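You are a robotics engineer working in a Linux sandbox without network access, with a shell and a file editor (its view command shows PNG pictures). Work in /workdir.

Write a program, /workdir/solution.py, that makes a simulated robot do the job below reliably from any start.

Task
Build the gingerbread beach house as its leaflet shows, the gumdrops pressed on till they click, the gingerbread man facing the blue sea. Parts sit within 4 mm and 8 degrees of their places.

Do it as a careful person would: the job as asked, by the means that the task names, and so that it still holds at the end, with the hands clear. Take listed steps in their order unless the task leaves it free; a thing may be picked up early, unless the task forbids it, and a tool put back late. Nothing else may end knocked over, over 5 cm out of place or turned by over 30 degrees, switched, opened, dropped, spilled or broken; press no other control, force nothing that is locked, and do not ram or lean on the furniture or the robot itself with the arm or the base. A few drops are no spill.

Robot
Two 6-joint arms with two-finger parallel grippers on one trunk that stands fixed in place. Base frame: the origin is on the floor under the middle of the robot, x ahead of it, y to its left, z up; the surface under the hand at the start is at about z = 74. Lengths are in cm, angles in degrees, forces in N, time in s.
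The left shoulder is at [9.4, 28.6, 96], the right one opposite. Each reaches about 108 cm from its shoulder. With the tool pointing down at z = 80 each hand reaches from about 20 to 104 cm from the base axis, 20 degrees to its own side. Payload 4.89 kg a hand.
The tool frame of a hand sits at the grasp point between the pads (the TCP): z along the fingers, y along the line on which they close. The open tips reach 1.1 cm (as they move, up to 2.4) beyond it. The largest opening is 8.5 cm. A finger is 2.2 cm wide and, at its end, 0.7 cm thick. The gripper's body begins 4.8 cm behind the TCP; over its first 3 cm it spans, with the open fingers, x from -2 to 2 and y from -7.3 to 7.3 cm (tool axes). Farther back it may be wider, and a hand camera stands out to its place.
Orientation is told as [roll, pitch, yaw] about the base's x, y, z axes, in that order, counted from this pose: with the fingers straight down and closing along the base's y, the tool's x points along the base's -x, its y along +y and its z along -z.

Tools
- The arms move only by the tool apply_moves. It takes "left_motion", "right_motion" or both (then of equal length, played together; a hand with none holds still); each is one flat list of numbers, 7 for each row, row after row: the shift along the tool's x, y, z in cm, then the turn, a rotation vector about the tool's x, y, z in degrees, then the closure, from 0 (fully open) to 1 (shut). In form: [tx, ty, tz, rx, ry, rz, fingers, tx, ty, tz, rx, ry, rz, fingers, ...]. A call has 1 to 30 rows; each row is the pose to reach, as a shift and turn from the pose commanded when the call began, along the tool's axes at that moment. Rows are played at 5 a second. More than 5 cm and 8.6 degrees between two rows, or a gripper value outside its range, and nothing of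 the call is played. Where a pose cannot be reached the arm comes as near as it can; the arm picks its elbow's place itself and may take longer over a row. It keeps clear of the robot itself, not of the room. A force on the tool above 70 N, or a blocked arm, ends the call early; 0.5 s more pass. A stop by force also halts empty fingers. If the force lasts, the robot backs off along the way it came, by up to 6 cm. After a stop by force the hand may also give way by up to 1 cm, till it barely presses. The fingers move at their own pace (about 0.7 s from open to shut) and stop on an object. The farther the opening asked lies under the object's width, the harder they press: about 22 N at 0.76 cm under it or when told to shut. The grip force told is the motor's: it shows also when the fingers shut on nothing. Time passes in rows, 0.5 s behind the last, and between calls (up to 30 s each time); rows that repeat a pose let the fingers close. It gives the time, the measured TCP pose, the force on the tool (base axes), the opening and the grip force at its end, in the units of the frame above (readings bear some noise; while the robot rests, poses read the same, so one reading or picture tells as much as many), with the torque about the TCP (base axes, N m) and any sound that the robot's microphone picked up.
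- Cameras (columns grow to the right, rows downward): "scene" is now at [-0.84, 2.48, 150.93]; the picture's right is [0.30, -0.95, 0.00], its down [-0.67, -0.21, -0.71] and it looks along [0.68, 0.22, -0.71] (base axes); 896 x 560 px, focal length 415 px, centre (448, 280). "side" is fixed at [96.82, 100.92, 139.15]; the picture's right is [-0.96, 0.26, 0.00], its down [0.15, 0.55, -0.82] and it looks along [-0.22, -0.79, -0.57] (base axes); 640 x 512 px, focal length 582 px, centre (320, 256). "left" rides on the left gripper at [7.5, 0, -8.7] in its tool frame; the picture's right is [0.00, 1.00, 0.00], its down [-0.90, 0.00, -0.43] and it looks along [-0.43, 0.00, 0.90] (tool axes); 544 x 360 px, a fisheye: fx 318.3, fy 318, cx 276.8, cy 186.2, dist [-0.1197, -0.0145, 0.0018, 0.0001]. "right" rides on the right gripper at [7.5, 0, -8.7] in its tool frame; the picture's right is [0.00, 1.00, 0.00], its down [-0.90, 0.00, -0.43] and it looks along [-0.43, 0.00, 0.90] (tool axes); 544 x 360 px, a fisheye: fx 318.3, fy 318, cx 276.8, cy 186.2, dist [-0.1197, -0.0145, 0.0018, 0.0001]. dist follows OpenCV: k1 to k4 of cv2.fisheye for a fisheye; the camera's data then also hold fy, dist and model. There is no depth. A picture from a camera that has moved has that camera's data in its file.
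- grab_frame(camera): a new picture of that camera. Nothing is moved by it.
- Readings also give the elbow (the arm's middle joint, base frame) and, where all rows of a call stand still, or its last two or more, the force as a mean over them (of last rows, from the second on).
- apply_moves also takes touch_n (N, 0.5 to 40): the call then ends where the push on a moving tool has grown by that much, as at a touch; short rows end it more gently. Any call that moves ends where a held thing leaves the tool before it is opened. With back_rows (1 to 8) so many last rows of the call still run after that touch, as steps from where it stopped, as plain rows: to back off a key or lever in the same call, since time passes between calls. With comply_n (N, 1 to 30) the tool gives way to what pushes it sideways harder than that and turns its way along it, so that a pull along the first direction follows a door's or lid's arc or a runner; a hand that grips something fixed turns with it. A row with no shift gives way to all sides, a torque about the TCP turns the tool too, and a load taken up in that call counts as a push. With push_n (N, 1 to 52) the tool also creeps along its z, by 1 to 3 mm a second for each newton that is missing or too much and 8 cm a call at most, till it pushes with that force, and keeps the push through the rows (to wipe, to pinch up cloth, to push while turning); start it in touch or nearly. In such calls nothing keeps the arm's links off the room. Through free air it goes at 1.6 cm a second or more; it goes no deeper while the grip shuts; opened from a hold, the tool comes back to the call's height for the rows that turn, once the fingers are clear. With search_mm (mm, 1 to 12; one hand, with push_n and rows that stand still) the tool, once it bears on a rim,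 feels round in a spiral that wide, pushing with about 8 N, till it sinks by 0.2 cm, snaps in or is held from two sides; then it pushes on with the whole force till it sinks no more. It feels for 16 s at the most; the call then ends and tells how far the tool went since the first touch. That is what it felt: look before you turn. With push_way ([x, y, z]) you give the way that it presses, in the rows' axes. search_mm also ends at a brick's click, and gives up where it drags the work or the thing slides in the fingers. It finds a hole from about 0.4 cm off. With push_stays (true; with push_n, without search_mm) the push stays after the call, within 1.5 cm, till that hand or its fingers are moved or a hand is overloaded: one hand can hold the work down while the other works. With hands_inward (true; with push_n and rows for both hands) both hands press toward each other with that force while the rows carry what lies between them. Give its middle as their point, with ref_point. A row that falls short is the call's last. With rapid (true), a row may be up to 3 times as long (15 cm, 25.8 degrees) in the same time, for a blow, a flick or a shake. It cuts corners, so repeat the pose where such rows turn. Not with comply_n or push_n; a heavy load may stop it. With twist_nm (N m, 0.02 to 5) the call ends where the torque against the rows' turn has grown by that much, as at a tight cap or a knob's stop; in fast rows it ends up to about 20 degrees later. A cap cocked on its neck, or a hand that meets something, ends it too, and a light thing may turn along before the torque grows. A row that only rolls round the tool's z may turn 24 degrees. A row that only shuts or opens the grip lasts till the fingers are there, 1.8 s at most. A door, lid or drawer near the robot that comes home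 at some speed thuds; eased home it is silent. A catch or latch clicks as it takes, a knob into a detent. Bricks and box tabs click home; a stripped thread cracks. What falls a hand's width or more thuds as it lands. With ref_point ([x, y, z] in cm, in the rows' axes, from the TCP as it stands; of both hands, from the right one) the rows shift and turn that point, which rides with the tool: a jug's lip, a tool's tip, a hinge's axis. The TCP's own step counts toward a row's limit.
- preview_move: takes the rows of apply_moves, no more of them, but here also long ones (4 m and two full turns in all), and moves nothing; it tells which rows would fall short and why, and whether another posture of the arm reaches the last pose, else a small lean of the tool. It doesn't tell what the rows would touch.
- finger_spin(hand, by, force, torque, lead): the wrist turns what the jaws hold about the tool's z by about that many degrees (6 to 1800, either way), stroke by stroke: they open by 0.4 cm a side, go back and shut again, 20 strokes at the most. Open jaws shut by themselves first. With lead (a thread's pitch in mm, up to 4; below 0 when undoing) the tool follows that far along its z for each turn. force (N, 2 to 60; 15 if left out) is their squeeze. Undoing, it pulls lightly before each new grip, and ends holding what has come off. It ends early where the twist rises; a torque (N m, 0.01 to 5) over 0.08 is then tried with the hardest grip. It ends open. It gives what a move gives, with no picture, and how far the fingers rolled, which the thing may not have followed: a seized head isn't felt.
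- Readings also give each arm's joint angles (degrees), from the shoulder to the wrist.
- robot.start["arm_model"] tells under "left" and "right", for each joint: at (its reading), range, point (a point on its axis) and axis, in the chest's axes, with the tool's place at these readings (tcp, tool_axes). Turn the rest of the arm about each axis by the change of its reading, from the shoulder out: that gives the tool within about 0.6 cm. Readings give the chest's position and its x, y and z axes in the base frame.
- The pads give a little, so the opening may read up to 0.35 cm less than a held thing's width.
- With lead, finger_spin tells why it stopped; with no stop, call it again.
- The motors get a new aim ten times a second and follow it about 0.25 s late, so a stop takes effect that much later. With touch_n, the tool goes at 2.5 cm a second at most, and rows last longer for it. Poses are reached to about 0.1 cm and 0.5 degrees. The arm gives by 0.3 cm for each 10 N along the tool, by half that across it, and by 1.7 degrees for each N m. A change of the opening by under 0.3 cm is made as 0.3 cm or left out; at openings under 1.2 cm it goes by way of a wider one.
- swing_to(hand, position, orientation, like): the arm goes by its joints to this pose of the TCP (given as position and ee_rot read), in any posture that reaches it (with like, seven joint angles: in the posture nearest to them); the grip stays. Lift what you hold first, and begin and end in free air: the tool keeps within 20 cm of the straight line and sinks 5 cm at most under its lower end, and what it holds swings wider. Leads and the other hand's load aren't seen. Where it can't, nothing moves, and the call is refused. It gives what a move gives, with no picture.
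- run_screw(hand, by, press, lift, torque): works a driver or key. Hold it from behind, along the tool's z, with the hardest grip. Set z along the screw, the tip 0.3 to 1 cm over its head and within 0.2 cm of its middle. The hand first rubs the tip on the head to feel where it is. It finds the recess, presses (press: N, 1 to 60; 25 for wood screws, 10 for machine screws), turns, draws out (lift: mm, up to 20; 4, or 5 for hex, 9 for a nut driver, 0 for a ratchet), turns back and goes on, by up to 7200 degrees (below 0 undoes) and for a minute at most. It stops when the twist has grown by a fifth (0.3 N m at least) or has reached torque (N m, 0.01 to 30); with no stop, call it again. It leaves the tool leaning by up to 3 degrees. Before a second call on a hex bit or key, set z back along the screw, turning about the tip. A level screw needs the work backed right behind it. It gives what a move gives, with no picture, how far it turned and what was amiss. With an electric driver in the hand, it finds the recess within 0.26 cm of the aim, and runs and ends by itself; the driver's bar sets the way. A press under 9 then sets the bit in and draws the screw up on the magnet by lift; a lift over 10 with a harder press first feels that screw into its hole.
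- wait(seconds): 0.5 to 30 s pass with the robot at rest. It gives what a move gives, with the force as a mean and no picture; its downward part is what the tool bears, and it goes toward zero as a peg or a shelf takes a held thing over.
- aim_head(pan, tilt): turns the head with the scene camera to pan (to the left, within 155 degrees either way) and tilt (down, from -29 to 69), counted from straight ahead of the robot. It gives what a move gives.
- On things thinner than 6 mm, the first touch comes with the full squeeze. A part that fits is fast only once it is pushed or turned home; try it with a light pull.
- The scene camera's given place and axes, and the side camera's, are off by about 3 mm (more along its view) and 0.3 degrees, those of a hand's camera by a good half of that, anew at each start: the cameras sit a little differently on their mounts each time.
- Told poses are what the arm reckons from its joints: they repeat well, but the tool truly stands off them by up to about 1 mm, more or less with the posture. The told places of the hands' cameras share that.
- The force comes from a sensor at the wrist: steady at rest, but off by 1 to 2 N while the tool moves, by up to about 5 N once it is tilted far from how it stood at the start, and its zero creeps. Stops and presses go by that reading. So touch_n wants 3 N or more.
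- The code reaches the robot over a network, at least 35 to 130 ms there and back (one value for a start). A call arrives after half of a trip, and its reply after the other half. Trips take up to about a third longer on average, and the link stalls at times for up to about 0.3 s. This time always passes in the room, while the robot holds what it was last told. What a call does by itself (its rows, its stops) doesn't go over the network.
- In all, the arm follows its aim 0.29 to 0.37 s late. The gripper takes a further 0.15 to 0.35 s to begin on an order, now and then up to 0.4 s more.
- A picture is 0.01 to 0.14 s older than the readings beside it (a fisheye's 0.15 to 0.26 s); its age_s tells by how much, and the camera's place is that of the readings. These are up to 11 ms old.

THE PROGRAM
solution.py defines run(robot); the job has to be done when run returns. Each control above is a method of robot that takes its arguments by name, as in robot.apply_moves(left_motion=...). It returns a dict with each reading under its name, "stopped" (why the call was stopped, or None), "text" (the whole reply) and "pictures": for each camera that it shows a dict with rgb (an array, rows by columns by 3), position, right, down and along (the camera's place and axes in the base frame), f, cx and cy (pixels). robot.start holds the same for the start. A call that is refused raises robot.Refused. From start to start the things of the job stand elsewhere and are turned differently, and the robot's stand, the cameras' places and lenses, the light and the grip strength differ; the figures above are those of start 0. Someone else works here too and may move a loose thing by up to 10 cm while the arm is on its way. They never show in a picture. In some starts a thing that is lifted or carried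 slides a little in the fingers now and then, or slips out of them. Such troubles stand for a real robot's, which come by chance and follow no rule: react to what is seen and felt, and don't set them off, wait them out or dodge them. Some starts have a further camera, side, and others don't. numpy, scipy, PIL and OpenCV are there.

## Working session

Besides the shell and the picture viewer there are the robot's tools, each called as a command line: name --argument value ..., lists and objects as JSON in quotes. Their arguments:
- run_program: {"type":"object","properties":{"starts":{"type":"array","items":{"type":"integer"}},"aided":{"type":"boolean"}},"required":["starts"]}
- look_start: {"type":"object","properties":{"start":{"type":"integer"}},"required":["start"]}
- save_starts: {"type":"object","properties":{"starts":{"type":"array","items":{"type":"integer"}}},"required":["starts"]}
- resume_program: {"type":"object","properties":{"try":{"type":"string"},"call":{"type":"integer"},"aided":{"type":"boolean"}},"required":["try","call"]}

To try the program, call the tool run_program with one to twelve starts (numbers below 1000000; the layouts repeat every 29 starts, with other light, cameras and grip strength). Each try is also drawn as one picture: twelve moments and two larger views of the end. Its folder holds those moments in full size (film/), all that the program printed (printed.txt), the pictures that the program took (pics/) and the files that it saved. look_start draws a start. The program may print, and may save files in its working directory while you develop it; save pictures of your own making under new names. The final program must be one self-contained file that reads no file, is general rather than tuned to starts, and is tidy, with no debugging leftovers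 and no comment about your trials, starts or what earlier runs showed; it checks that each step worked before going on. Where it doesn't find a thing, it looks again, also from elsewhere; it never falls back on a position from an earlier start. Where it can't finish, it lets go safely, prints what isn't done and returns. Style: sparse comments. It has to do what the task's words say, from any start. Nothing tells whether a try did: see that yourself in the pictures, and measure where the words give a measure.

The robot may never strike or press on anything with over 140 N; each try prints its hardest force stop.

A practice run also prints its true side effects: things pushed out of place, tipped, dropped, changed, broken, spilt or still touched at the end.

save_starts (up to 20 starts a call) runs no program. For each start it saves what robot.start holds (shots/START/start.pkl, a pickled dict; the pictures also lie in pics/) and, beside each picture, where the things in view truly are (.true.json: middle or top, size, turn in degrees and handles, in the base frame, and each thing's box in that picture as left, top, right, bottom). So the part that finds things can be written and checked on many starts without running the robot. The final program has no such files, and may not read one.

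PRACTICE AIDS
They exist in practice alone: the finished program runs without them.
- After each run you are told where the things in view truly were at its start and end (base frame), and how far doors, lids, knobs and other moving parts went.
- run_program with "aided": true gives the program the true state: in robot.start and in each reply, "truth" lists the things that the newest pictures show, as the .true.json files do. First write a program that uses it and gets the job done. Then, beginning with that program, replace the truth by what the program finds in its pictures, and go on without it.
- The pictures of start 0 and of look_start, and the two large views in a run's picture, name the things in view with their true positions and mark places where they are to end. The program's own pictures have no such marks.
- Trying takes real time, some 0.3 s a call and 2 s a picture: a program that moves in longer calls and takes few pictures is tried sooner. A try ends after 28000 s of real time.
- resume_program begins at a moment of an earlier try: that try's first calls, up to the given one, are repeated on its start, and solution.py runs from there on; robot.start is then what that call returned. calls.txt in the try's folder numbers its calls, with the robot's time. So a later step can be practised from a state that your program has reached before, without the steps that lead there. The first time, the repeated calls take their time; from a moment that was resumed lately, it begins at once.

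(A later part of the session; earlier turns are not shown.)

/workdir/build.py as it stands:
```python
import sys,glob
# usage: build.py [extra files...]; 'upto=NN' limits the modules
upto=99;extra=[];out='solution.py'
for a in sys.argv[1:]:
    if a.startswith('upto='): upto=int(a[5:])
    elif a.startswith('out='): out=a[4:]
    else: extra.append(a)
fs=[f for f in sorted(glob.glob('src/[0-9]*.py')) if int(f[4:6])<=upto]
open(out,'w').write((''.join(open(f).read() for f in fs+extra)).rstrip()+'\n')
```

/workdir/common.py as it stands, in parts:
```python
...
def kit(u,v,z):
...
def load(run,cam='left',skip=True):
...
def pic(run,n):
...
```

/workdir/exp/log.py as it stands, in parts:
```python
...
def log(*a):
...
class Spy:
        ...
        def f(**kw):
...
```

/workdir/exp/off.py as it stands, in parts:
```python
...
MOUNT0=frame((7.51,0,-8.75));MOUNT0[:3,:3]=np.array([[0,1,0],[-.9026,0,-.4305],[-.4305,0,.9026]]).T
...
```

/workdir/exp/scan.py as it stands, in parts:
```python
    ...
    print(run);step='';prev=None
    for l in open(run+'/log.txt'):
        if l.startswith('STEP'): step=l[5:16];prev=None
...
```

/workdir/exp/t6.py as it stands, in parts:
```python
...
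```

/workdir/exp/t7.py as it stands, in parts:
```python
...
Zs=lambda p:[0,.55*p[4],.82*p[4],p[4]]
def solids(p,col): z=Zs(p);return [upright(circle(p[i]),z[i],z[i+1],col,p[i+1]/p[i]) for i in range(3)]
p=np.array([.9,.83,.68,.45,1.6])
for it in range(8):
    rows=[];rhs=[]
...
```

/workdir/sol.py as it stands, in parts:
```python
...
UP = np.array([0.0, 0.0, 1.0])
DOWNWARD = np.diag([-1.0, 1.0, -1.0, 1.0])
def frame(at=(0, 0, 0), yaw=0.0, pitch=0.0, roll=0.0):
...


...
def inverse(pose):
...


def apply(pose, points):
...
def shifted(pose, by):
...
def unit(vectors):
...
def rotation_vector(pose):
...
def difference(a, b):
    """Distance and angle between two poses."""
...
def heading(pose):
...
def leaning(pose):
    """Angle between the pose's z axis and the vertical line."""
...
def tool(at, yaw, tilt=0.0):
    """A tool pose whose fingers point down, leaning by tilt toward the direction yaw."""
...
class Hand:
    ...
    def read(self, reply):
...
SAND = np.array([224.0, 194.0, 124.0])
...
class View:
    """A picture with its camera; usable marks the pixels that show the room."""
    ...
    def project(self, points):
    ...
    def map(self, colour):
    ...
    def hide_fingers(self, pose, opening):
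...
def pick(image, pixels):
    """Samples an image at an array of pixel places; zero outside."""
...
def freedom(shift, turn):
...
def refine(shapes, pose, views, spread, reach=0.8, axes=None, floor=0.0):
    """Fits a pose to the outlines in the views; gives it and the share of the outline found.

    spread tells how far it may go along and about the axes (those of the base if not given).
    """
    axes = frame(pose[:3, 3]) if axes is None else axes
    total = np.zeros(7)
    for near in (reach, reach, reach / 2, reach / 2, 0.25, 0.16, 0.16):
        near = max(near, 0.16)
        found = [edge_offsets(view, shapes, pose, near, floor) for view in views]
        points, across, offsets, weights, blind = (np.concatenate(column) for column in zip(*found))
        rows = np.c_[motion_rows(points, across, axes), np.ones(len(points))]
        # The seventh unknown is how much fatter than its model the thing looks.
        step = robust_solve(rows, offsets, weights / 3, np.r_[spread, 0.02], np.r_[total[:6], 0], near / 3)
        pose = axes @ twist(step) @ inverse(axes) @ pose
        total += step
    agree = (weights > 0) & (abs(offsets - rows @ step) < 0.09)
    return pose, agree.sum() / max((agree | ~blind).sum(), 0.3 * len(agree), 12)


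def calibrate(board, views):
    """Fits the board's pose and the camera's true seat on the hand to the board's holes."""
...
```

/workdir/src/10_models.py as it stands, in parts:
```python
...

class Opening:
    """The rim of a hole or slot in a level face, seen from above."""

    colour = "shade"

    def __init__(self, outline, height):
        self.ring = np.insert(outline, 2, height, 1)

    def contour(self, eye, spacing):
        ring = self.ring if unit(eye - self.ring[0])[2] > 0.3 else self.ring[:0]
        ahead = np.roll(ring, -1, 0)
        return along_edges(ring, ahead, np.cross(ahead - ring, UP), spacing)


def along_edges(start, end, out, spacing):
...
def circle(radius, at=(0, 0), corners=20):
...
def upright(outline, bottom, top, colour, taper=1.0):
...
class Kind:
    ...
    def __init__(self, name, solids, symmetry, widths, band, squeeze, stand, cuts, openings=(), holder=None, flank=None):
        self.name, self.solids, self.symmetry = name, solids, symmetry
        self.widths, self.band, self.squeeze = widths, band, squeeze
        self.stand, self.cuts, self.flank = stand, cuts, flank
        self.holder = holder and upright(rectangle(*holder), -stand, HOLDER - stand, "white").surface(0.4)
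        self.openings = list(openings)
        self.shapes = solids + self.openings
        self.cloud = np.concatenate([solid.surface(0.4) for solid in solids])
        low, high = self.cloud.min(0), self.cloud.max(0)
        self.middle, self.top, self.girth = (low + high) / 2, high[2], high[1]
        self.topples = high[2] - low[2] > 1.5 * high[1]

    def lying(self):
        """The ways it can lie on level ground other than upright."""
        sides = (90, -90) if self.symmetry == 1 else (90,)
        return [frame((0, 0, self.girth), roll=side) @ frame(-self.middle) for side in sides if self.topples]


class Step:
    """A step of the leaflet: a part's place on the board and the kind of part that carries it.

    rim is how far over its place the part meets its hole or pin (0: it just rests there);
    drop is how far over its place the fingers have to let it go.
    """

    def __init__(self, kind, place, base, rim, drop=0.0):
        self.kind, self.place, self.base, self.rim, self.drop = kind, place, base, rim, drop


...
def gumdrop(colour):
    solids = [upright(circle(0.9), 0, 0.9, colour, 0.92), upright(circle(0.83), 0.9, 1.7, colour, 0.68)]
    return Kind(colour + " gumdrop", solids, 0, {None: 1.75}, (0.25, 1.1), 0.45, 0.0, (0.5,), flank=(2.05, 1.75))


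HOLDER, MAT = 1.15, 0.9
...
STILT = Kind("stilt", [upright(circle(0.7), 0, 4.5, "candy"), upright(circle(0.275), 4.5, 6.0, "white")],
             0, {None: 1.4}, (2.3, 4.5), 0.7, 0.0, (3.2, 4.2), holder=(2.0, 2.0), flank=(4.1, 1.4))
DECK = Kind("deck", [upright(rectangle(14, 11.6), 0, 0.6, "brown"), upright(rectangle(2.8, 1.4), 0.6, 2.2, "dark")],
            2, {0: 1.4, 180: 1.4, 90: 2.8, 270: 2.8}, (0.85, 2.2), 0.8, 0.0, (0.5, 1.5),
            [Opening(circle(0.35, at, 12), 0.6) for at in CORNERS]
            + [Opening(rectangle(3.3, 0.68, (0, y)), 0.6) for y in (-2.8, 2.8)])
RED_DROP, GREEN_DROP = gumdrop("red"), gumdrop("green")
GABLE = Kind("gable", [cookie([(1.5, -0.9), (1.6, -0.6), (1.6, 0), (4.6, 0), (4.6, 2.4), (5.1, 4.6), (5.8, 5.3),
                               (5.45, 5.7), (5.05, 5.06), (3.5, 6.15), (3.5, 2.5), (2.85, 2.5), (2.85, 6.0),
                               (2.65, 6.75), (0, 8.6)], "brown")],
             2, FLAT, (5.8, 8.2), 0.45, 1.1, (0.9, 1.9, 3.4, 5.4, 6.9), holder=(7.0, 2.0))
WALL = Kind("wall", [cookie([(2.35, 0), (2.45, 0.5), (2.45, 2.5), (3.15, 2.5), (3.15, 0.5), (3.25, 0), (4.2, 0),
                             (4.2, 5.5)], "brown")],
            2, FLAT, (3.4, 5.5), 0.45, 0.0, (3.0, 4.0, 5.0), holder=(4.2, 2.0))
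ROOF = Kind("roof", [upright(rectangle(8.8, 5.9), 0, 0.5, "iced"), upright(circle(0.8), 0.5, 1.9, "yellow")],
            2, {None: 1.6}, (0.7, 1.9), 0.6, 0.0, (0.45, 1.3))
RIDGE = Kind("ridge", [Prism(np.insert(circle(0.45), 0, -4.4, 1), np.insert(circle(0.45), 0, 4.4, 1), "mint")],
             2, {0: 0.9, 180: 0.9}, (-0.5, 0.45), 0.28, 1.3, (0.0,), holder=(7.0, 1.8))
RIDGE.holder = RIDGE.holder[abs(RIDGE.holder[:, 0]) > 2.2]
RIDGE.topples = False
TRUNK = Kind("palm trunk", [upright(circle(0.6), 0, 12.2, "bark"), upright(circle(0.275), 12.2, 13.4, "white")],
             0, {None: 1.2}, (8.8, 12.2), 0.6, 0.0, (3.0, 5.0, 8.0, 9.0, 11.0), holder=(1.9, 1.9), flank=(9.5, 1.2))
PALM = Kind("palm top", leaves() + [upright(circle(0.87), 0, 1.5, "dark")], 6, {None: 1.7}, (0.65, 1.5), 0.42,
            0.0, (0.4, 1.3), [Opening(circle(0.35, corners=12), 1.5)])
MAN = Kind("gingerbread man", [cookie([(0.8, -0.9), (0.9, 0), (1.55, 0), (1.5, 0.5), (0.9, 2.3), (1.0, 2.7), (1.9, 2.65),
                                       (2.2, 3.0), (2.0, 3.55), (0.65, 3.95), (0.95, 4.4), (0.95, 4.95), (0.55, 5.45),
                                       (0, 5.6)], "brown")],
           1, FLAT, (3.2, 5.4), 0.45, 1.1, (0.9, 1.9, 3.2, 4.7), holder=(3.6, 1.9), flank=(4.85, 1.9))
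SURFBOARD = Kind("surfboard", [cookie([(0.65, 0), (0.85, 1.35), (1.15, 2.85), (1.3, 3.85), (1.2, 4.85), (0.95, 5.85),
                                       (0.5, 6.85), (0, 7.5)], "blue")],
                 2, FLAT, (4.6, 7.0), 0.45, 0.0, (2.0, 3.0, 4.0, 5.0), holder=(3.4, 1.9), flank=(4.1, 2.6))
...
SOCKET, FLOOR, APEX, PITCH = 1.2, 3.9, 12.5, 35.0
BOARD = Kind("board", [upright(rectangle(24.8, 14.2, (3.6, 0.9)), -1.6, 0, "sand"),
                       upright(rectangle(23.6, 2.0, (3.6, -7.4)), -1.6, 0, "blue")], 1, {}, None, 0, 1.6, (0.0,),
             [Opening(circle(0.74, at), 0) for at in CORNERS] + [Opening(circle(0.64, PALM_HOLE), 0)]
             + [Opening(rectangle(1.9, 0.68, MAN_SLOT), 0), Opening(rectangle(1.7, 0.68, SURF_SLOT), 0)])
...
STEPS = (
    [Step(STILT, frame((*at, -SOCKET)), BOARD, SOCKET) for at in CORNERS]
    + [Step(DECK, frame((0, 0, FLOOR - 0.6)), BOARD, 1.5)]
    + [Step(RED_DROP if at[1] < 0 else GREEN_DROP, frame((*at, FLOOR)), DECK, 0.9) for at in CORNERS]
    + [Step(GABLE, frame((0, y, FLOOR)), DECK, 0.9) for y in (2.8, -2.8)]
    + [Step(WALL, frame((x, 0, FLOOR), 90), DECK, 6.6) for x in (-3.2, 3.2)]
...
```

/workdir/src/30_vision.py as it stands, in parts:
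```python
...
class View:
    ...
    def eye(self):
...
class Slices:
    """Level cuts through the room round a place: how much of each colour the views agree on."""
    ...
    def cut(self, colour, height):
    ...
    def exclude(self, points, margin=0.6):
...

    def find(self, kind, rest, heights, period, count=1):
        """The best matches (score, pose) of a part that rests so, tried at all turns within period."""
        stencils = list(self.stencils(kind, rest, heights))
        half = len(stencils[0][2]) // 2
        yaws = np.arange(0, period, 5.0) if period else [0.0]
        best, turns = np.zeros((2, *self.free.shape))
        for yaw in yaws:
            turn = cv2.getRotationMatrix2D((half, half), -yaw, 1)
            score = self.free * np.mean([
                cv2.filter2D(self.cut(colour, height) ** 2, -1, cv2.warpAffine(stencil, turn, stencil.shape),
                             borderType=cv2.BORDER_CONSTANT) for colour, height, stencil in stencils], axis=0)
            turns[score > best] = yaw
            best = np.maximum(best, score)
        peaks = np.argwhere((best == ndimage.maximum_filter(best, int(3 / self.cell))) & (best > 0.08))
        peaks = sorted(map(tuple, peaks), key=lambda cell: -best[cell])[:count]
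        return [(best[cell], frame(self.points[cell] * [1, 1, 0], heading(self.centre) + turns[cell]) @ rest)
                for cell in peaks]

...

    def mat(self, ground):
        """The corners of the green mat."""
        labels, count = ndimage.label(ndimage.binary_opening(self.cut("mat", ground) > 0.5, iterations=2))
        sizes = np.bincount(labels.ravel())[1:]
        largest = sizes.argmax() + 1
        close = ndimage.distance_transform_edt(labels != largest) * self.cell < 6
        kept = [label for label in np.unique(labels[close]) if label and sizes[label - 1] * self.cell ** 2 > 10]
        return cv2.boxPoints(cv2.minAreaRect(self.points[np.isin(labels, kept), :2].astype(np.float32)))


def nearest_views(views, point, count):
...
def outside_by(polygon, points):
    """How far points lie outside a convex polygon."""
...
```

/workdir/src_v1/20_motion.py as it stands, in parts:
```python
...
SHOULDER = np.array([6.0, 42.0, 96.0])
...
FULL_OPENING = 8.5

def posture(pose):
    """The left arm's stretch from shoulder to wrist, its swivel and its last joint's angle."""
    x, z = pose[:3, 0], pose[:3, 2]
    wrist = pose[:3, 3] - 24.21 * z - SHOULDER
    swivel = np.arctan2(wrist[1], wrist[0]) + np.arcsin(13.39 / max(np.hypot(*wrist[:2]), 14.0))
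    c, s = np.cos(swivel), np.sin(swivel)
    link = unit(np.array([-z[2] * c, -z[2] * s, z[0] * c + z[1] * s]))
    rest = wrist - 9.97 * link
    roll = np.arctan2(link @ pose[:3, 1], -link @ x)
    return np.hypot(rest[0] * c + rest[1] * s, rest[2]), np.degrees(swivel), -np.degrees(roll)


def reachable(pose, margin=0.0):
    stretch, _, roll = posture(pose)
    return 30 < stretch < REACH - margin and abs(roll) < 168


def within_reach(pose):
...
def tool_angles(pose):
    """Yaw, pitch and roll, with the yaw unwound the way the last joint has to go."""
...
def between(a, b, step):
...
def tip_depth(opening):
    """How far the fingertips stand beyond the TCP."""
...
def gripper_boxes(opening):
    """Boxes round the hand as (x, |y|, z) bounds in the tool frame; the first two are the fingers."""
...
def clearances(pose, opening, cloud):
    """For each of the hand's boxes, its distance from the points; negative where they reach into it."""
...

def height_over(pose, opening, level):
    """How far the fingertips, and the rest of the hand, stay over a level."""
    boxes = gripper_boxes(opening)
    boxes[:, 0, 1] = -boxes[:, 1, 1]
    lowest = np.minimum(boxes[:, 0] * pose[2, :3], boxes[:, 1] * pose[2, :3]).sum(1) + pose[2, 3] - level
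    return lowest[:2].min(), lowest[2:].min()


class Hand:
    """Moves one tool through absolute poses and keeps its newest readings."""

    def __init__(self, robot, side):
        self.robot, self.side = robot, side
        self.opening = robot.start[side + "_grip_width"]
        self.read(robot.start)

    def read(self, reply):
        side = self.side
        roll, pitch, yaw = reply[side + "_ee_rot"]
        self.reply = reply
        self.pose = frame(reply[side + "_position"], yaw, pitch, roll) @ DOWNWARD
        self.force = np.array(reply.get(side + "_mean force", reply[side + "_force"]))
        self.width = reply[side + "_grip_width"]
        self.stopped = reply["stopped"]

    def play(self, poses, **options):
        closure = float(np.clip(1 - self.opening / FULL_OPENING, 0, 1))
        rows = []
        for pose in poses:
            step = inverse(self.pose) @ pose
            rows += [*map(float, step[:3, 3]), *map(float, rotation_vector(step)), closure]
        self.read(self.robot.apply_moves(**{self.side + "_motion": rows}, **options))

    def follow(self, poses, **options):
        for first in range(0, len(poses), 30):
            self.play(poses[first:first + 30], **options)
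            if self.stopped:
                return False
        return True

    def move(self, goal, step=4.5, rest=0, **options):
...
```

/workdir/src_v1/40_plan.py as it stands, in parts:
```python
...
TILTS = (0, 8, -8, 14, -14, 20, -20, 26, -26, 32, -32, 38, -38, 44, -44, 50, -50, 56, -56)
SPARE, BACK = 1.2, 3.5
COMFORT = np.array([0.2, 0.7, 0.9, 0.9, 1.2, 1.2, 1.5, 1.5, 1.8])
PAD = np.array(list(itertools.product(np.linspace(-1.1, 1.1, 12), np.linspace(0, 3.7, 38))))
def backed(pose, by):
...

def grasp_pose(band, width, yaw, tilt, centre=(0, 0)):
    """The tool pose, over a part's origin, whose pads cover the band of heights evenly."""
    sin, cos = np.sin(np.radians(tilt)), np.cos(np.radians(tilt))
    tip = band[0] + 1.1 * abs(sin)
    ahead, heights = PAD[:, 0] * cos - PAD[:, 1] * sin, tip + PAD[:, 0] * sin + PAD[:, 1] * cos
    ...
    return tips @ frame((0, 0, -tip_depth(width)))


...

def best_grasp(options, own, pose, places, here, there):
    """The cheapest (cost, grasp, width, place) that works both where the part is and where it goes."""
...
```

View /workdir/v/a.png

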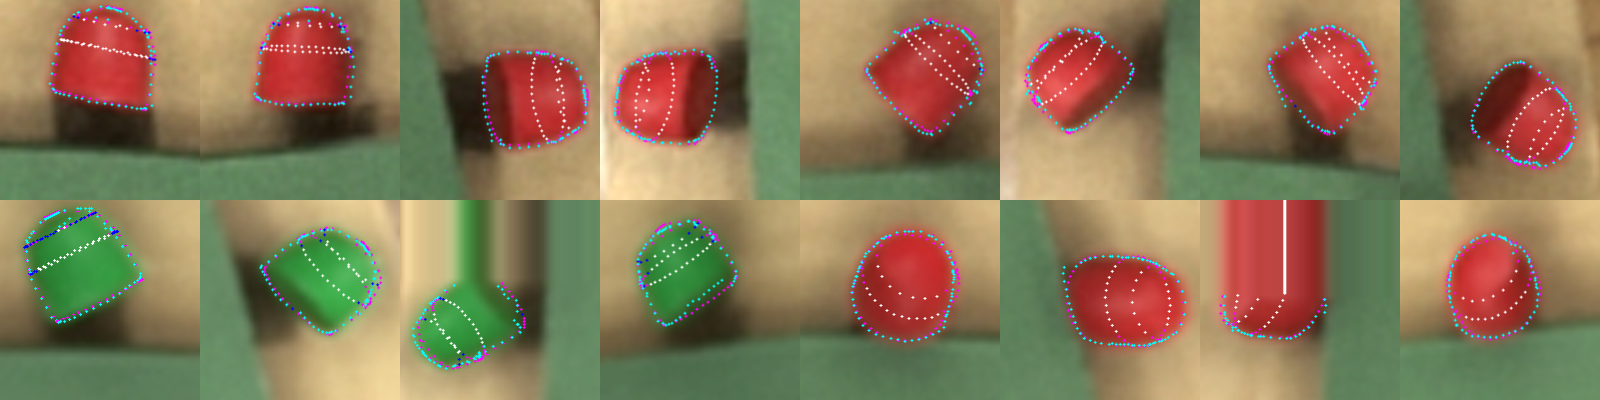

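```bash
cd /workdir && python3 - <<'E'
s=open('src/10_models.py').read()
s=s.replace('''class Opening:''','''class Dome:
    """A convex round solid, from the (radius, height) of its rings."""

    def __init__(self, profile, colour):
        self.colour = colour
        self.layers = [upright(circle(r), z, top, colour, narrow / r) for (r, z), (narrow, top) in zip(profile, profile[1:])]
        self.corners = np.concatenate([np.insert(circle(r), 2, z, 1) for r, z in profile])

    def contour(self, eye, spacing):
        rays = self.corners - eye
        axes = np.linalg.svd(rays.mean(0)[None])[2]
        flat = rays @ axes[1:].T / (rays @ axes[:1].T)
        ring = self.corners[cv2.convexHull(flat.astype(np.float32), returnPoints=False)[:, 0]]
        return along_edges(ring, np.roll(ring, -1, 0), ring - self.corners.mean(0), 2 * spacing)

    def surface(self, spacing):
        return np.concatenate([layer.surface(spacing) for layer in self.layers])


class Opening:''')
s=s.replace('''    solids = [upright(circle(0.9), 0, 0.9, colour, 0.92), upright(circle(0.83), 0.9, 1.7, colour, 0.68)]
''','''    solids = [Dome([(0.9, 0), (0.82, 0.9), (0.68, 1.3), (0.42, 1.6)], colour)]
''')
open('src/10_models.py','w').write(s)
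s=open('src/30_vision.py').read()
s=s.replace('''    agree = (weights > 0) & (abs(offsets - rows @ step) < 0.09)
    return pose, agree.sum() / max((agree | ~blind).sum(), 0.3 * len(agree), 12)''','''    agree = (weights > 0) / (1 + ((offsets - rows @ step) / 0.1) ** 2)
    return pose, agree.sum() / max(np.maximum(agree, ~blind).sum(), 0.3 * len(agree), 12)''')
open('src/30_vision.py','w').write(s)
s=open('exp/t7.py').read()
s=s.replace("return [upright(circle(p[i]),z[i],z[i+1],col,p[i+1]/p[i]) for i in range(3)]","return [Dome(list(zip(p[:4],z)),col)]")
s=s.replace("for it in range(8)","for it in range(12)")
open('exp/t7.py','w').write(s)
E
python3 build.py out=sol.py upto=40; python3 exp/t7.py
```

```text
Traceback (most recent call last):
  File "/workdir/exp/t7.py", line 28, in <module>
    print(np.round(p,3),np.round(Zs(p),2),b.std(),[(round(np.degrees(np.arccos(d[1][2,2]))),round(apply(d[1],np.concatenate([s.rings.reshape(-1,3) for s in solids(p,'red')]))[:,2].min(),2)) for d in D])
                                                                                                                             ^^^^^^^
AttributeError: 'Dome' object has no attribute 'rings'
```

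```bash
cd /workdir && sed -i 's/s.rings.reshape(-1,3)/s.corners/' exp/t7.py && python3 exp/t7.py
```

```text
[0.857 0.844 0.706 0.408 1.621] [0.   0.89 1.33 1.62] 0.04544567264129461 [(90, np.float64(73.89)), (91, np.float64(74.02)), (90, np.float64(74.04)), (38, np.float64(73.96)), (0, np.float64(75.03)), (0, np.float64(75.02))]
```

```bash
cd /workdir && sed -i 's/Dome(\[(0.9, 0), (0.82, 0.9), (0.68, 1.3), (0.42, 1.6)\]/Dome([(0.86, 0), (0.845, 0.92), (0.7, 1.36), (0.41, 1.65)]/' src/10_models.py && python3 build.py out=sol.py upto=40 && python3 exp/t6.py | cut -c1-130
```

```text
116 red 0.92 [(0.92, (0, -70)), (0.89, (6, 128)), (0.88, (7, -121)), (0.88, (7, 89))] low 0.05 0.6
116 red 0.68 [(0.86, (37, 125)), (0.85, (36, 117)), (0.81, (31, 137)), (0.74, (26, 102))] low -0.87 0.7
116 gre 0.86 [(0.86, (0, 143)), (0.83, (7, 50)), (0.81, (9, 99)), (0.8, (10, 134))] low 0.02 0.6
116 gre 0.84 [(0.84, (0, 47)), (0.76, (16, 60)), (0.73, (14, -88)), (0.72, (15, -146))] low 0.01 0.7
117 red 0.81 [(0.81, (0, -5)), (0.79, (7, -53)), (0.79, (8, -32)), (0.78, (8, 34))] low 0.04 0.6
117 red 0.71 [(0.71, (0, -11)), (0.6, (20, -176)), (0.59, (13, -40)), (0.59, (17, 6))] low -0.88 0.6
117 gre 0.82 [(0.82, (0, 112)), (0.77, (14, -168)), (0.76, (11, 134)), (0.75, (16, -141))] low 0.05 0.6
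117 gre 0.82 [(0.82, (0, 167)), (0.75, (17, 86)), (0.73, (19, 54)), (0.73, (13, -45))] low -0.0 0.6
118 red 0.76 [(0.76, (0, 173)), (0.72, (17, 176)), (0.71, (19, 139)), (0.7, (18, -100))] low 0.1 0.6
118 red 0.86 [(0.86, (0, -109)), (0.82, (11, -50)), (0.8, (11, -16)), (0.8, (10, -131))] low 0.06 0.6
118 gre 0.79 [(0.79, (0, 128)), (0.76, (14, 139)), (0.75, (16, 176)), (0.74, (12, 71))] low -0.01 0.6
118 gre 0.65 [(0.82, (34, 141)), (0.81, (32, 150)), (0.8, (30, 131)), (0.72, (23, 172))] low -0.96 0.6
121 red 0.9 [(0.9, (0, -95)), (0.86, (7, 93)), (0.86, (7, 38)), (0.85, (10, -15))] low -0.02 0.6
121 red 0.73 [(0.88, (92, 128)), (0.81, (92, 119)), (0.74, (28, 174)), (0.73, (34, 133))] low -0.98 0.7
121 gre 0.86 [(0.86, (0, 96)), (0.81, (11, 51)), (0.81, (6, -85)), (0.79, (9, -26))] low 0.0 0.6
121 gre 0.72 [(0.72, (0, -135)), (0.71, (17, 178)), (0.69, (28, -97)), (0.66, (20, 141))] low -0.02 0.6
124 red 0.91 [(0.91, (0, -39)), (0.89, (5, 144)), (0.89, (6, 31)), (0.88, (5, 91))] low 0.04 0.6
124 red 0.83 [(0.83, (0, 54)), (0.81, (10, -11)), (0.8, (11, -39)), (0.79, (8, 127))] low 0.0 0.7
124 gre 0.81 [(0.81, (0, -73)), (0.79, (19, -162)), (0.78, (20, -143)), (0.77, (18, 156))] low 0.05 0.6
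124 gre 0.66 [(0.85, (91, 167)), (0.82, (87, 157)), (0.71, (36, 172)), (0.68, (37, 144))] low -0.9 0.6
126 red 0.92 [(0.92, (0, -40)), (0.89, (8, 6)), (0.88, (8, 38)), (0.88, (7, 76))] low 0.07 0.6
126 red 0.67 [(0.88, (90, 88)), (0.77, (94, 73)), (0.74, (36, 92)), (0.73, (30, 125))] low -0.9 0.6
126 gre 0.77 [(0.77, (0, -36)), (0.69, (13, 132)), (0.66, (21, 90)), (0.65, (20, 37))] low 0.02 0.6
126 gre 0.67 [(0.67, (0, -149)), (0.62, (21, 178)), (0.62, (33, -95)), (0.61, (21, 136))] low 0.01 0.7
127 red 0.93 [(0.93, (0, -27)), (0.9, (6, 48)), (0.89, (7, 98)), (0.88, (7, 169))] low 0.08 0.6
127 red 0.92 [(0.92, (0, -110)), (0.9, (7, -93)), (0.89, (7, -129)), (0.89, (5, -22))] low 0.07 0.6
127 gre 0.88 [(0.88, (0, -95)), (0.86, (9, 151)), (0.84, (7, 42)), (0.84, (8, 97))] low 0.04 0.7
127 gre 0.73 [(0.73, (0, -154)), (0.66, (31, 130)), (0.64, (18, 179)), (0.64, (18, -134))] low 0.04 0.6
```

```bash
cd /workdir && cat > exp/t8.py <<'E'
from off import *
import re
KIND={s.kind.name:s.kind for s in STEPS};R={}
def loadrun(run):
    L=open(run+'/log.txt').read().split('\n');b=[l for l in L if l.startswith('board [')][0];v=eval(b[6:].replace('] ','],').replace(' [',',[').replace(',,',','))
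    B=frame(v[0],v[1]);V=[View(cm.pic(run,n)) for n in range(2,9)]
    X=apply(B,np.insert(np.mgrid[-3:3:0.5,-3:3:0.5].reshape(2,-1).T,2,0,1));bal=SAND/np.median([pick(w.rgb,w.project(X)) for w in V],axis=(0,1,2))
    f0=json.load(open(run+'/pics/000_left.json'))
    for w in V: w.rgb*=bal;w.hide_fingers(w.told@inverse(MOUNT0),8.5)
    B,fix,_=calibrate(B,V)
    def view(n,width):
        w=View(cm.pic(run,n),bal);w.pose=w.told@fix;w.tool=w.told@inverse(MOUNT0);w.hide_fingers(w.tool,width);return w
    return L,B,view
if __name__=='__main__':
  for s in (119,125,127):
    run=f'runs/009_start{s}';L,B,view=loadrun(run);g=B[2,3]-1.6
    F=[(KIND[m[1]],frame(kit(*eval(m[2])),float(m[3]))) for l in L for m in [re.match(r'found (.*) \S+ (\[.*\]) (\S+)',l)] if m]
    for i,blk in enumerate('\n'.join(L).split('\nSTEP ')[1:]):
        st=STEPS[i];k=st.kind;at=kit(*eval(re.search(r'\[.*?\]',blk)[0]));P=min((f[1] for f in F if f[0] is k),key=lambda P:np.linalg.norm(P[:3,3]-at))
        pics=list(map(int,re.findall(r'pic left (\d+)',blk)));V=[view(n,3.5) for n in pics[:2]]
        fl=g+1.3 if k.holder is not None and k is not RIDGE else 0
        Q,a=refine(k.shapes,P,V,freedom((.3,.3,.1),(.3,.3,2)),.35,floor=fl);sh=[refine(k.shapes,Q,[v],freedom(0,0),.16,floor=fl)[1] for v in V]
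        off=max(refine(k.shapes,shifted(P,d),V[1:],freedom((.3,.3,.1),(.3,.3,2)),.35,floor=fl)[1] for d in [2*frame(yaw=y)[:3,0] for y in range(0,360,45)])
        T=B@st.place;w=view(pics[-1],min(k.widths.values())+1.2);fl=B[2,3]+(0 if st.base is not DECK else FLOOR)
        if k is PALM: T=T
        Z,c=refine(k.shapes,T,[w],freedom((.3,.3,.2),2),.35,floor=fl);up=refine(k.shapes,shifted(T,max(min(st.rim,2.5),.8)*UP),[w],freedom((.1,.1,.1),1),.35,floor=fl)[1]
        R.setdefault(k.name,[]).append([a,*sh,off,*(Q-P)[:3,3],c,up,*(inverse(B)@Z-st.place)[:3,3]])
  for k,r in R.items():
    r=np.array(r);print(f'{k[:9]:9}','look min',r[:,:3].min(0).round(2),'wrong max',r[:,3].max().round(2),'d',abs(r[:,4:7]).max(0).round(2),'| placed',r[:,7].min().round(2),np.median(r[:,7]).round(2),'high',r[:,8].max().round(2),'d',abs(r[:,9:]).max(0).round(2))
E
python3 exp/t8.py
```

```text
stilt     look min [0.89 0.84 0.9 ] wrong max 0.48 d [0.07 0.04 0.04] | placed 0.82 0.87 high 0.54 d [0.06 0.07 0.03]
deck      look min [0.86 0.81 0.91] wrong max 0.56 d [0.04 0.04 0.13] | placed 0.72 0.77 high 0.22 d [0.18 0.32 0.37]
green gum look min [0.87 0.83 0.86] wrong max 0.05 d [0.07 0.06 0.03] | placed 0.0 0.86 high 0.43 d [0.19 0.25 0.08]
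red gumdr look min [0.93 0.92 0.92] wrong max 0.0 d [0.05 0.05 0.04] | placed 0.87 0.89 high 0.83 d [0.15 0.18 0.08]
gable     look min [0.84 0.86 0.84] wrong max 0.72 d [0.05 0.03 0.06] | placed 0.84 0.85 high 0.75 d [0.24 0.3  0.14]
wall      look min [0.86 0.9  0.84] wrong max 0.74 d [0.05 0.06 0.03] | placed 0.35 0.45 high 0.68 d [0.1  0.13 0.06]
roof      look min [0.79 0.76 0.83] wrong max 0.47 d [0.1  0.05 0.08] | placed 0.8 0.86 high 0.67 d [0.11 0.12 0.09]
ridge     look min [0.83 0.81 0.85] wrong max 0.65 d [0.05 0.05 0.04] | placed 0.0 0.21 high 0.75 d [0.34 0.02 0.05]
palm trun look min [0.66 0.6  0.71] wrong max 0.27 d [0.04 0.02 0.03] | placed 0.83 0.84 high 0.72 d [0.05 0.02 0.01]
palm top  look min [0.65 0.64 0.66] wrong max 0.17 d [0.05 0.03 0.03] | placed 0.71 0.72 high 0.58 d [0.02 0.05 0.05]
gingerbre look min [0.82 0.87 0.81] wrong max 0.42 d [0.06 0.04 0.01] | placed 0.63 0.85 high 0.68 d [0.09 0.07 0.04]
surfboard look min [0.83 0.71 0.9 ] wrong max 0.59 d [0.05 0.05 0.03] | placed 0.66 0.69 high 0.71 d [0.12 0.01 0.05]
```

```bash
cd /workdir && python3 - <<'E'
s=open('src/10_models.py').read()
a=s.index('    def lying(self):');b=s.index('class Step:')
s=s[:a]+'''    def rests(self):
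        """The ways it can rest on level ground, outside a holder."""
        standing = [frame((0, 0, -self.cloud[:, 2].min()))] if self.holder is None or not self.topples else []
        return standing + [frame((0, 0, self.girth), roll=90) @ frame(-self.middle)] * self.topples


'''+s[b:]
s=s.replace("self.topples = high[2] - low[2] > 1.5 * high[1]","self.topples = bool(flank) or high[2] > 4 * high[1]")
s=s.replace("RIDGE.topples = False\n","")
open('src/10_models.py','w').write(s)

s=open('src/20_motion.py').read()
a=s.index('def posture(pose):');b=s.index('def reachable(')
s=s[:a]+'''def wrist_links(pose):
    """The left arm's swivel, and its wrist's middle and the link before it as seen from the shoulder."""
    z = pose[:3, 2]
    wrist = pose[:3, 3] - 24.21 * z - SHOULDER
    swivel = np.arctan2(wrist[1], wrist[0]) + np.arcsin(13.39 / max(np.hypot(*wrist[:2]), 14.0))
    c, s = np.cos(swivel), np.sin(swivel)
    return swivel, wrist, unit(np.array([-z[2] * c, -z[2] * s, z[0] * c + z[1] * s]))


def posture(pose):
    """The left arm's stretch from shoulder to wrist, its swivel and its last joint's angle."""
    swivel, wrist, link = wrist_links(pose)
    rest = wrist - 9.97 * link
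    roll = np.arctan2(link @ pose[:3, 1], -link @ pose[:3, 0])
    return np.hypot(rest[0] * np.cos(swivel) + rest[1] * np.sin(swivel), rest[2]), np.degrees(swivel), -np.degrees(roll)


def wrist_room(pose, cloud, level):
    """How far the wrist's housings stay from the points and over the level."""
    swivel, wrist, link = wrist_links(pose)
    left = np.array([-np.sin(swivel), np.cos(swivel), 0])
    centres = SHOULDER + wrist + np.array([along * link for along in (2, -4, -12)]
                                          + [across * left - 9.97 * link for across in (-2, 5, 10, 16)])
    near = cloud[cloud[:, 2] > centres[:, 2].min() - 8]
    return min(np.linalg.norm(near[:, None] - centres, axis=2).min(initial=99), centres[:, 2].min() - level) - 5.0


'''+s[b:]
a=s.index('def height_over(');
s=s[:a]+'''def height_over(pose, opening, level):
    """How far the fingers, and the rest of the hand, stay over a level."""
    boxes = gripper_boxes(opening)
    boxes[:, 0, 1] = -boxes[:, 1, 1]
    lowest = np.minimum(boxes[:, 0] * pose[2, :3], boxes[:, 1] * pose[2, :3]).sum(1) + pose[2, 3] - level
    return lowest[:2].min(), lowest[2:].min()


def fingertips(pose, opening):
    """Points along the edges of both fingertips."""
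    ys = np.array([opening / 2, opening / 2 + 0.7])
    return apply(pose, list(itertools.product(np.linspace(-1.1, 1.1, 5), [*ys, *-ys], [tip_depth(opening)])))


class Hand:
    """Moves one tool through absolute poses and keeps its newest readings."""

    def __init__(self, robot, side):
        self.robot, self.side = robot, side
        self.opening = robot.start[side + "_grip_width"]
        self.heard = ""
        self.read(robot.start)

    def read(self, reply):
        side = self.side
        roll, pitch, yaw = reply[side + "_ee_rot"]
        self.pose = frame(reply[side + "_position"], yaw, pitch, roll) @ DOWNWARD
        self.width = reply[side + "_grip_width"]
        self.stopped = reply["stopped"]
        self.heard += str(reply.get("heard", ""))

    def play(self, poses, **options):
        closure = float(np.clip(1 - self.opening / FULL_OPENING, 0, 1))
        rows = []
        for pose in poses:
            step = inverse(self.pose) @ pose
            rows += [*map(float, step[:3, 3]), *map(float, rotation_vector(step)), closure]
        self.read(self.robot.apply_moves(**{self.side + "_motion": rows}, **options))

    def follow(self, poses, **options):
        """Plays the poses; tells whether it got through them without a stop."""
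        for first in range(0, len(poses), 30):
            self.play(poses[first:first + 30], **options)
            if self.stopped:
                return False
        return True

    def move(self, goal, step=4.5, rest=0, **options):
        return self.follow(between(self.pose, goal, step) + [goal] * rest, **options)

    def grip(self, opening):
        self.opening = opening
        self.play([self.pose] * 3)

    def push_down(self, force):
        self.play([self.pose] * 5, push_n=force, push_way=[float(x) for x in -self.pose[2, :3]])

    def holds(self):
        """Whether something keeps the fingers wider than they were sent."""
        return self.width > self.opening + 0.1


'''
open('src/20_motion.py','w').write(s)

s=open('src/40_plan.py').read()
a=s.index('def grasp_pose(');b=s.index('def best_grasp(')
s=s[:a]+'''def grasp_pose(band, width, yaw, tilt):
    """The tool pose, over a part's origin, whose pads cover the band of heights evenly."""
    sin, cos = np.sin(np.radians(tilt)), np.cos(np.radians(tilt))
    tip = band[0] + 1.1 * abs(sin)
    ahead, heights = PAD[:, 0] * cos - PAD[:, 1] * sin, tip + PAD[:, 0] * sin + PAD[:, 1] * cos
    return frame(yaw=yaw) @ tool((-ahead[heights < band[1]].mean(), 0, tip), 0, tilt) @ frame((0, 0, -tip_depth(width)))


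def grasps(kind, pose):
    """All grasps from which a part can be stood upright, as (tool pose in its frame, width)."""
    if pose[2, 2] > 0.6:
        widths = {yaw: kind.widths[None] for yaw in range(0, 360, 15)} if None in kind.widths else kind.widths
        return [(grasp_pose(kind.band, width, yaw, tilt), width) for yaw, width in widths.items() for tilt in TILTS]
    if not kind.flank or pose[2, 2] < -0.6:
        return []
    height, width = kind.flank
    underside = np.degrees(np.arctan2(-pose[2, 1], -pose[2, 0]))
    if kind.symmetry:
        underside = 90 * np.sign(underside)
    tilts = (58, 64) if kind.top < 3 else (40, 46, 52, 58)
    return [(frame(yaw=underside) @ tool((kind.girth - 0.1, 0, height), 0, tilt) @ frame((1.1, 0, -tip_depth(width)), turn), width)
            for tilt in tilts for turn in (0, 180)]


def end_grasps(kind, pose):
    """Grasps of a short round part that lies on its side, by its two ends."""
    if kind.symmetry or kind.top > 3 or abs(pose[2, 2]) > 0.6:
        return []
    middle, across = apply(pose, kind.middle), np.degrees(np.arctan2(pose[1, 2], pose[0, 2])) + 90
    return [(inverse(pose) @ frame(middle) @ grasp_pose((-0.45, 0.5), kind.top, across + turn, tilt), kind.top)
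            for turn in (0, 180) for tilt in TILTS[:7]]


def turns(kind):
    count = kind.symmetry or 24
    return [frame(yaw=360 * i / count) for i in range(count)]


class Site:
    """Rates tool poses near some spots: reach, lean, and room on the way down.

    things and clutter are points to keep clear of; floor gives the ground's height under points.
    """

    def __init__(self, things, clutter, floor, spots, rise):
        cloud = np.concatenate([things, clutter])
        self.cloud = cloud[cKDTree(spots).query(cloud)[0] < 24]
        self.things, self.floor, self.rise, self.costs = things[::4], floor, rise, {}
        self.ground = floor(things).max()

    def cost(self, pose, opening):
        key = (np.round(pose, 2) + 0.0).tobytes()
        if key not in self.costs:
            self.costs[key] = self.rate(pose, opening)
        return self.costs[key]

    def rate(self, pose, opening):
        top = shifted(pose, self.rise * UP)
        if not (reachable(pose) and reachable(top)) or pose[2, 2] > -0.4:
            return np.inf
        tips = fingertips(pose, opening)
        if (tips[:, 2] < self.floor(tips) - 0.05).any():
            return np.inf
        rooms = np.full(len(COMFORT), 2.0)
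        rooms[-1] = min(height_over(pose, opening, self.ground)[1] - 0.5, wrist_room(pose, self.things, self.ground + 4))
        hover = backed(top, BACK)
        for passed in (pose, backed(pose, 2.5), backed(pose, 5), top, backed(top, BACK / 2), hover, shifted(hover, 3 * UP)):
            rooms = np.minimum(rooms, clearances(passed, opening, self.cloud))
            if rooms.min() <= 0.1:
                return np.inf
        stretch, _, roll = posture(top)
        tightness = (np.maximum(1 - rooms / COMFORT, 0) ** 2).max()
        low_camera = max(-pose[2, 0] - 0.45, 0)
        return (leaning(pose) / 30) ** 2 + 4 * low_camera + 8 * tightness + max(stretch - 78, 0) / 3 + abs(roll) / 200


'''+s[b:]
open('src/40_plan.py','w').write(s)

s=open('src/30_vision.py').read()
a=s.index('    def find(self');b=s.index('    def mat(self')
s=s[:a]+'''    def find(self, kind, rest, count=1):
        """The best matches (score, pose) of a part that rests so, tried at all turns."""
        standing = rest[2, 2] > 0.5
        heights = rest[2, 3] + np.array(kind.cuts) if standing else [apply(rest, kind.middle)[2]]
        stencils = list(self.stencils(kind, rest, heights))
        half = len(stencils[0][2]) // 2
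        best, turns = np.zeros((2, *self.free.shape))
        for yaw in np.arange(0, 360 / (kind.symmetry or 72) if standing else 360, 5.0):
            turn = cv2.getRotationMatrix2D((half, half), -yaw, 1)
            score = self.free * np.mean([
                cv2.filter2D(self.cut(colour, height) ** 2, -1, cv2.warpAffine(stencil, turn, stencil.shape),
                             borderType=cv2.BORDER_CONSTANT) for colour, height, stencil in stencils], axis=0)
            turns[score > best] = yaw
            best = np.maximum(best, score)
        peaks = np.argwhere((best == ndimage.maximum_filter(best, int(3 / self.cell))) & (best > 0.08))
        peaks = sorted(map(tuple, peaks), key=lambda cell: -best[cell])[:count]
        return [(best[cell], frame(self.points[cell] * [1, 1, 0], heading(self.centre) + turns[cell]) @ rest)
                for cell in peaks]

'''+s[b:]
s+='''def agreement(kind, pose, view, floor):
    return refine(kind.shapes, pose, [view], freedom(0, 0), 0.16, floor=floor)[1]


def settle(kind, pose, views, floor):
    """Fits a roughly known part; one that is in no holder may also lean or lie. Gives pose and share."""
    centre = frame(apply(pose, kind.middle))
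    best = refine(kind.shapes, pose, views, freedom((1, 1, 0.5), (0.1, 0.1, 5)), 0.5, centre, floor)
    small = max(kind.top, kind.girth) < 2
    if floor or best[1] < 0.15 or (best[1] > 0.72 and not small):
        return best
    centre = frame(apply(best[0], kind.middle))
    turned = [centre @ frame(yaw=yaw) @ frame(pitch=lean) @ frame(yaw=-yaw) @ inverse(centre) @ best[0]
              for lean in ((35, 90) if small else (14,)) for yaw in range(0, 360, 45)]
    for reach in (0.6, 0.3):
        fits = [refine(kind.shapes, guess, views, freedom(1, 15), reach, centre) for guess in turned]
        turned = [max(fits, key=lambda fit: fit[1])[0]]
    return fits[0] if fits[0][1] > best[1] + 0.06 else best


def face_forward(pose, views):
    """The man's pose, turned so that his iced side is toward its -y."""
    x, z = np.meshgrid(np.arange(-0.5, 0.51, 0.1), np.arange(1.5, 5.11, 0.1))
    icing = []
    for side in (-1, 1):
        points = apply(pose, np.c_[x.ravel(), np.full(x.size, 0.3 * side), z.ravel()])
        shares = []
        for view in views:
            pixels = view.project(points)
            if unit(view.eye - points[0]) @ pose[:3, 1] * side > 0.3 and pick(view.usable, pixels).all():
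                shares.append(np.mean(pick(view.map("brown"), pixels) < 0.6))
        icing.append(np.median(shares) if shares else 0.06)
    log('icing', icing)
    return pose if icing[0] >= icing[1] else pose @ frame(yaw=180)


'''
open('src/30_vision.py','w').write(s)
E
cat > src/50_task.py <<'E'
# ---------------------------------------------------------------- the workshop: finding and moving things


class Setback(Exception):
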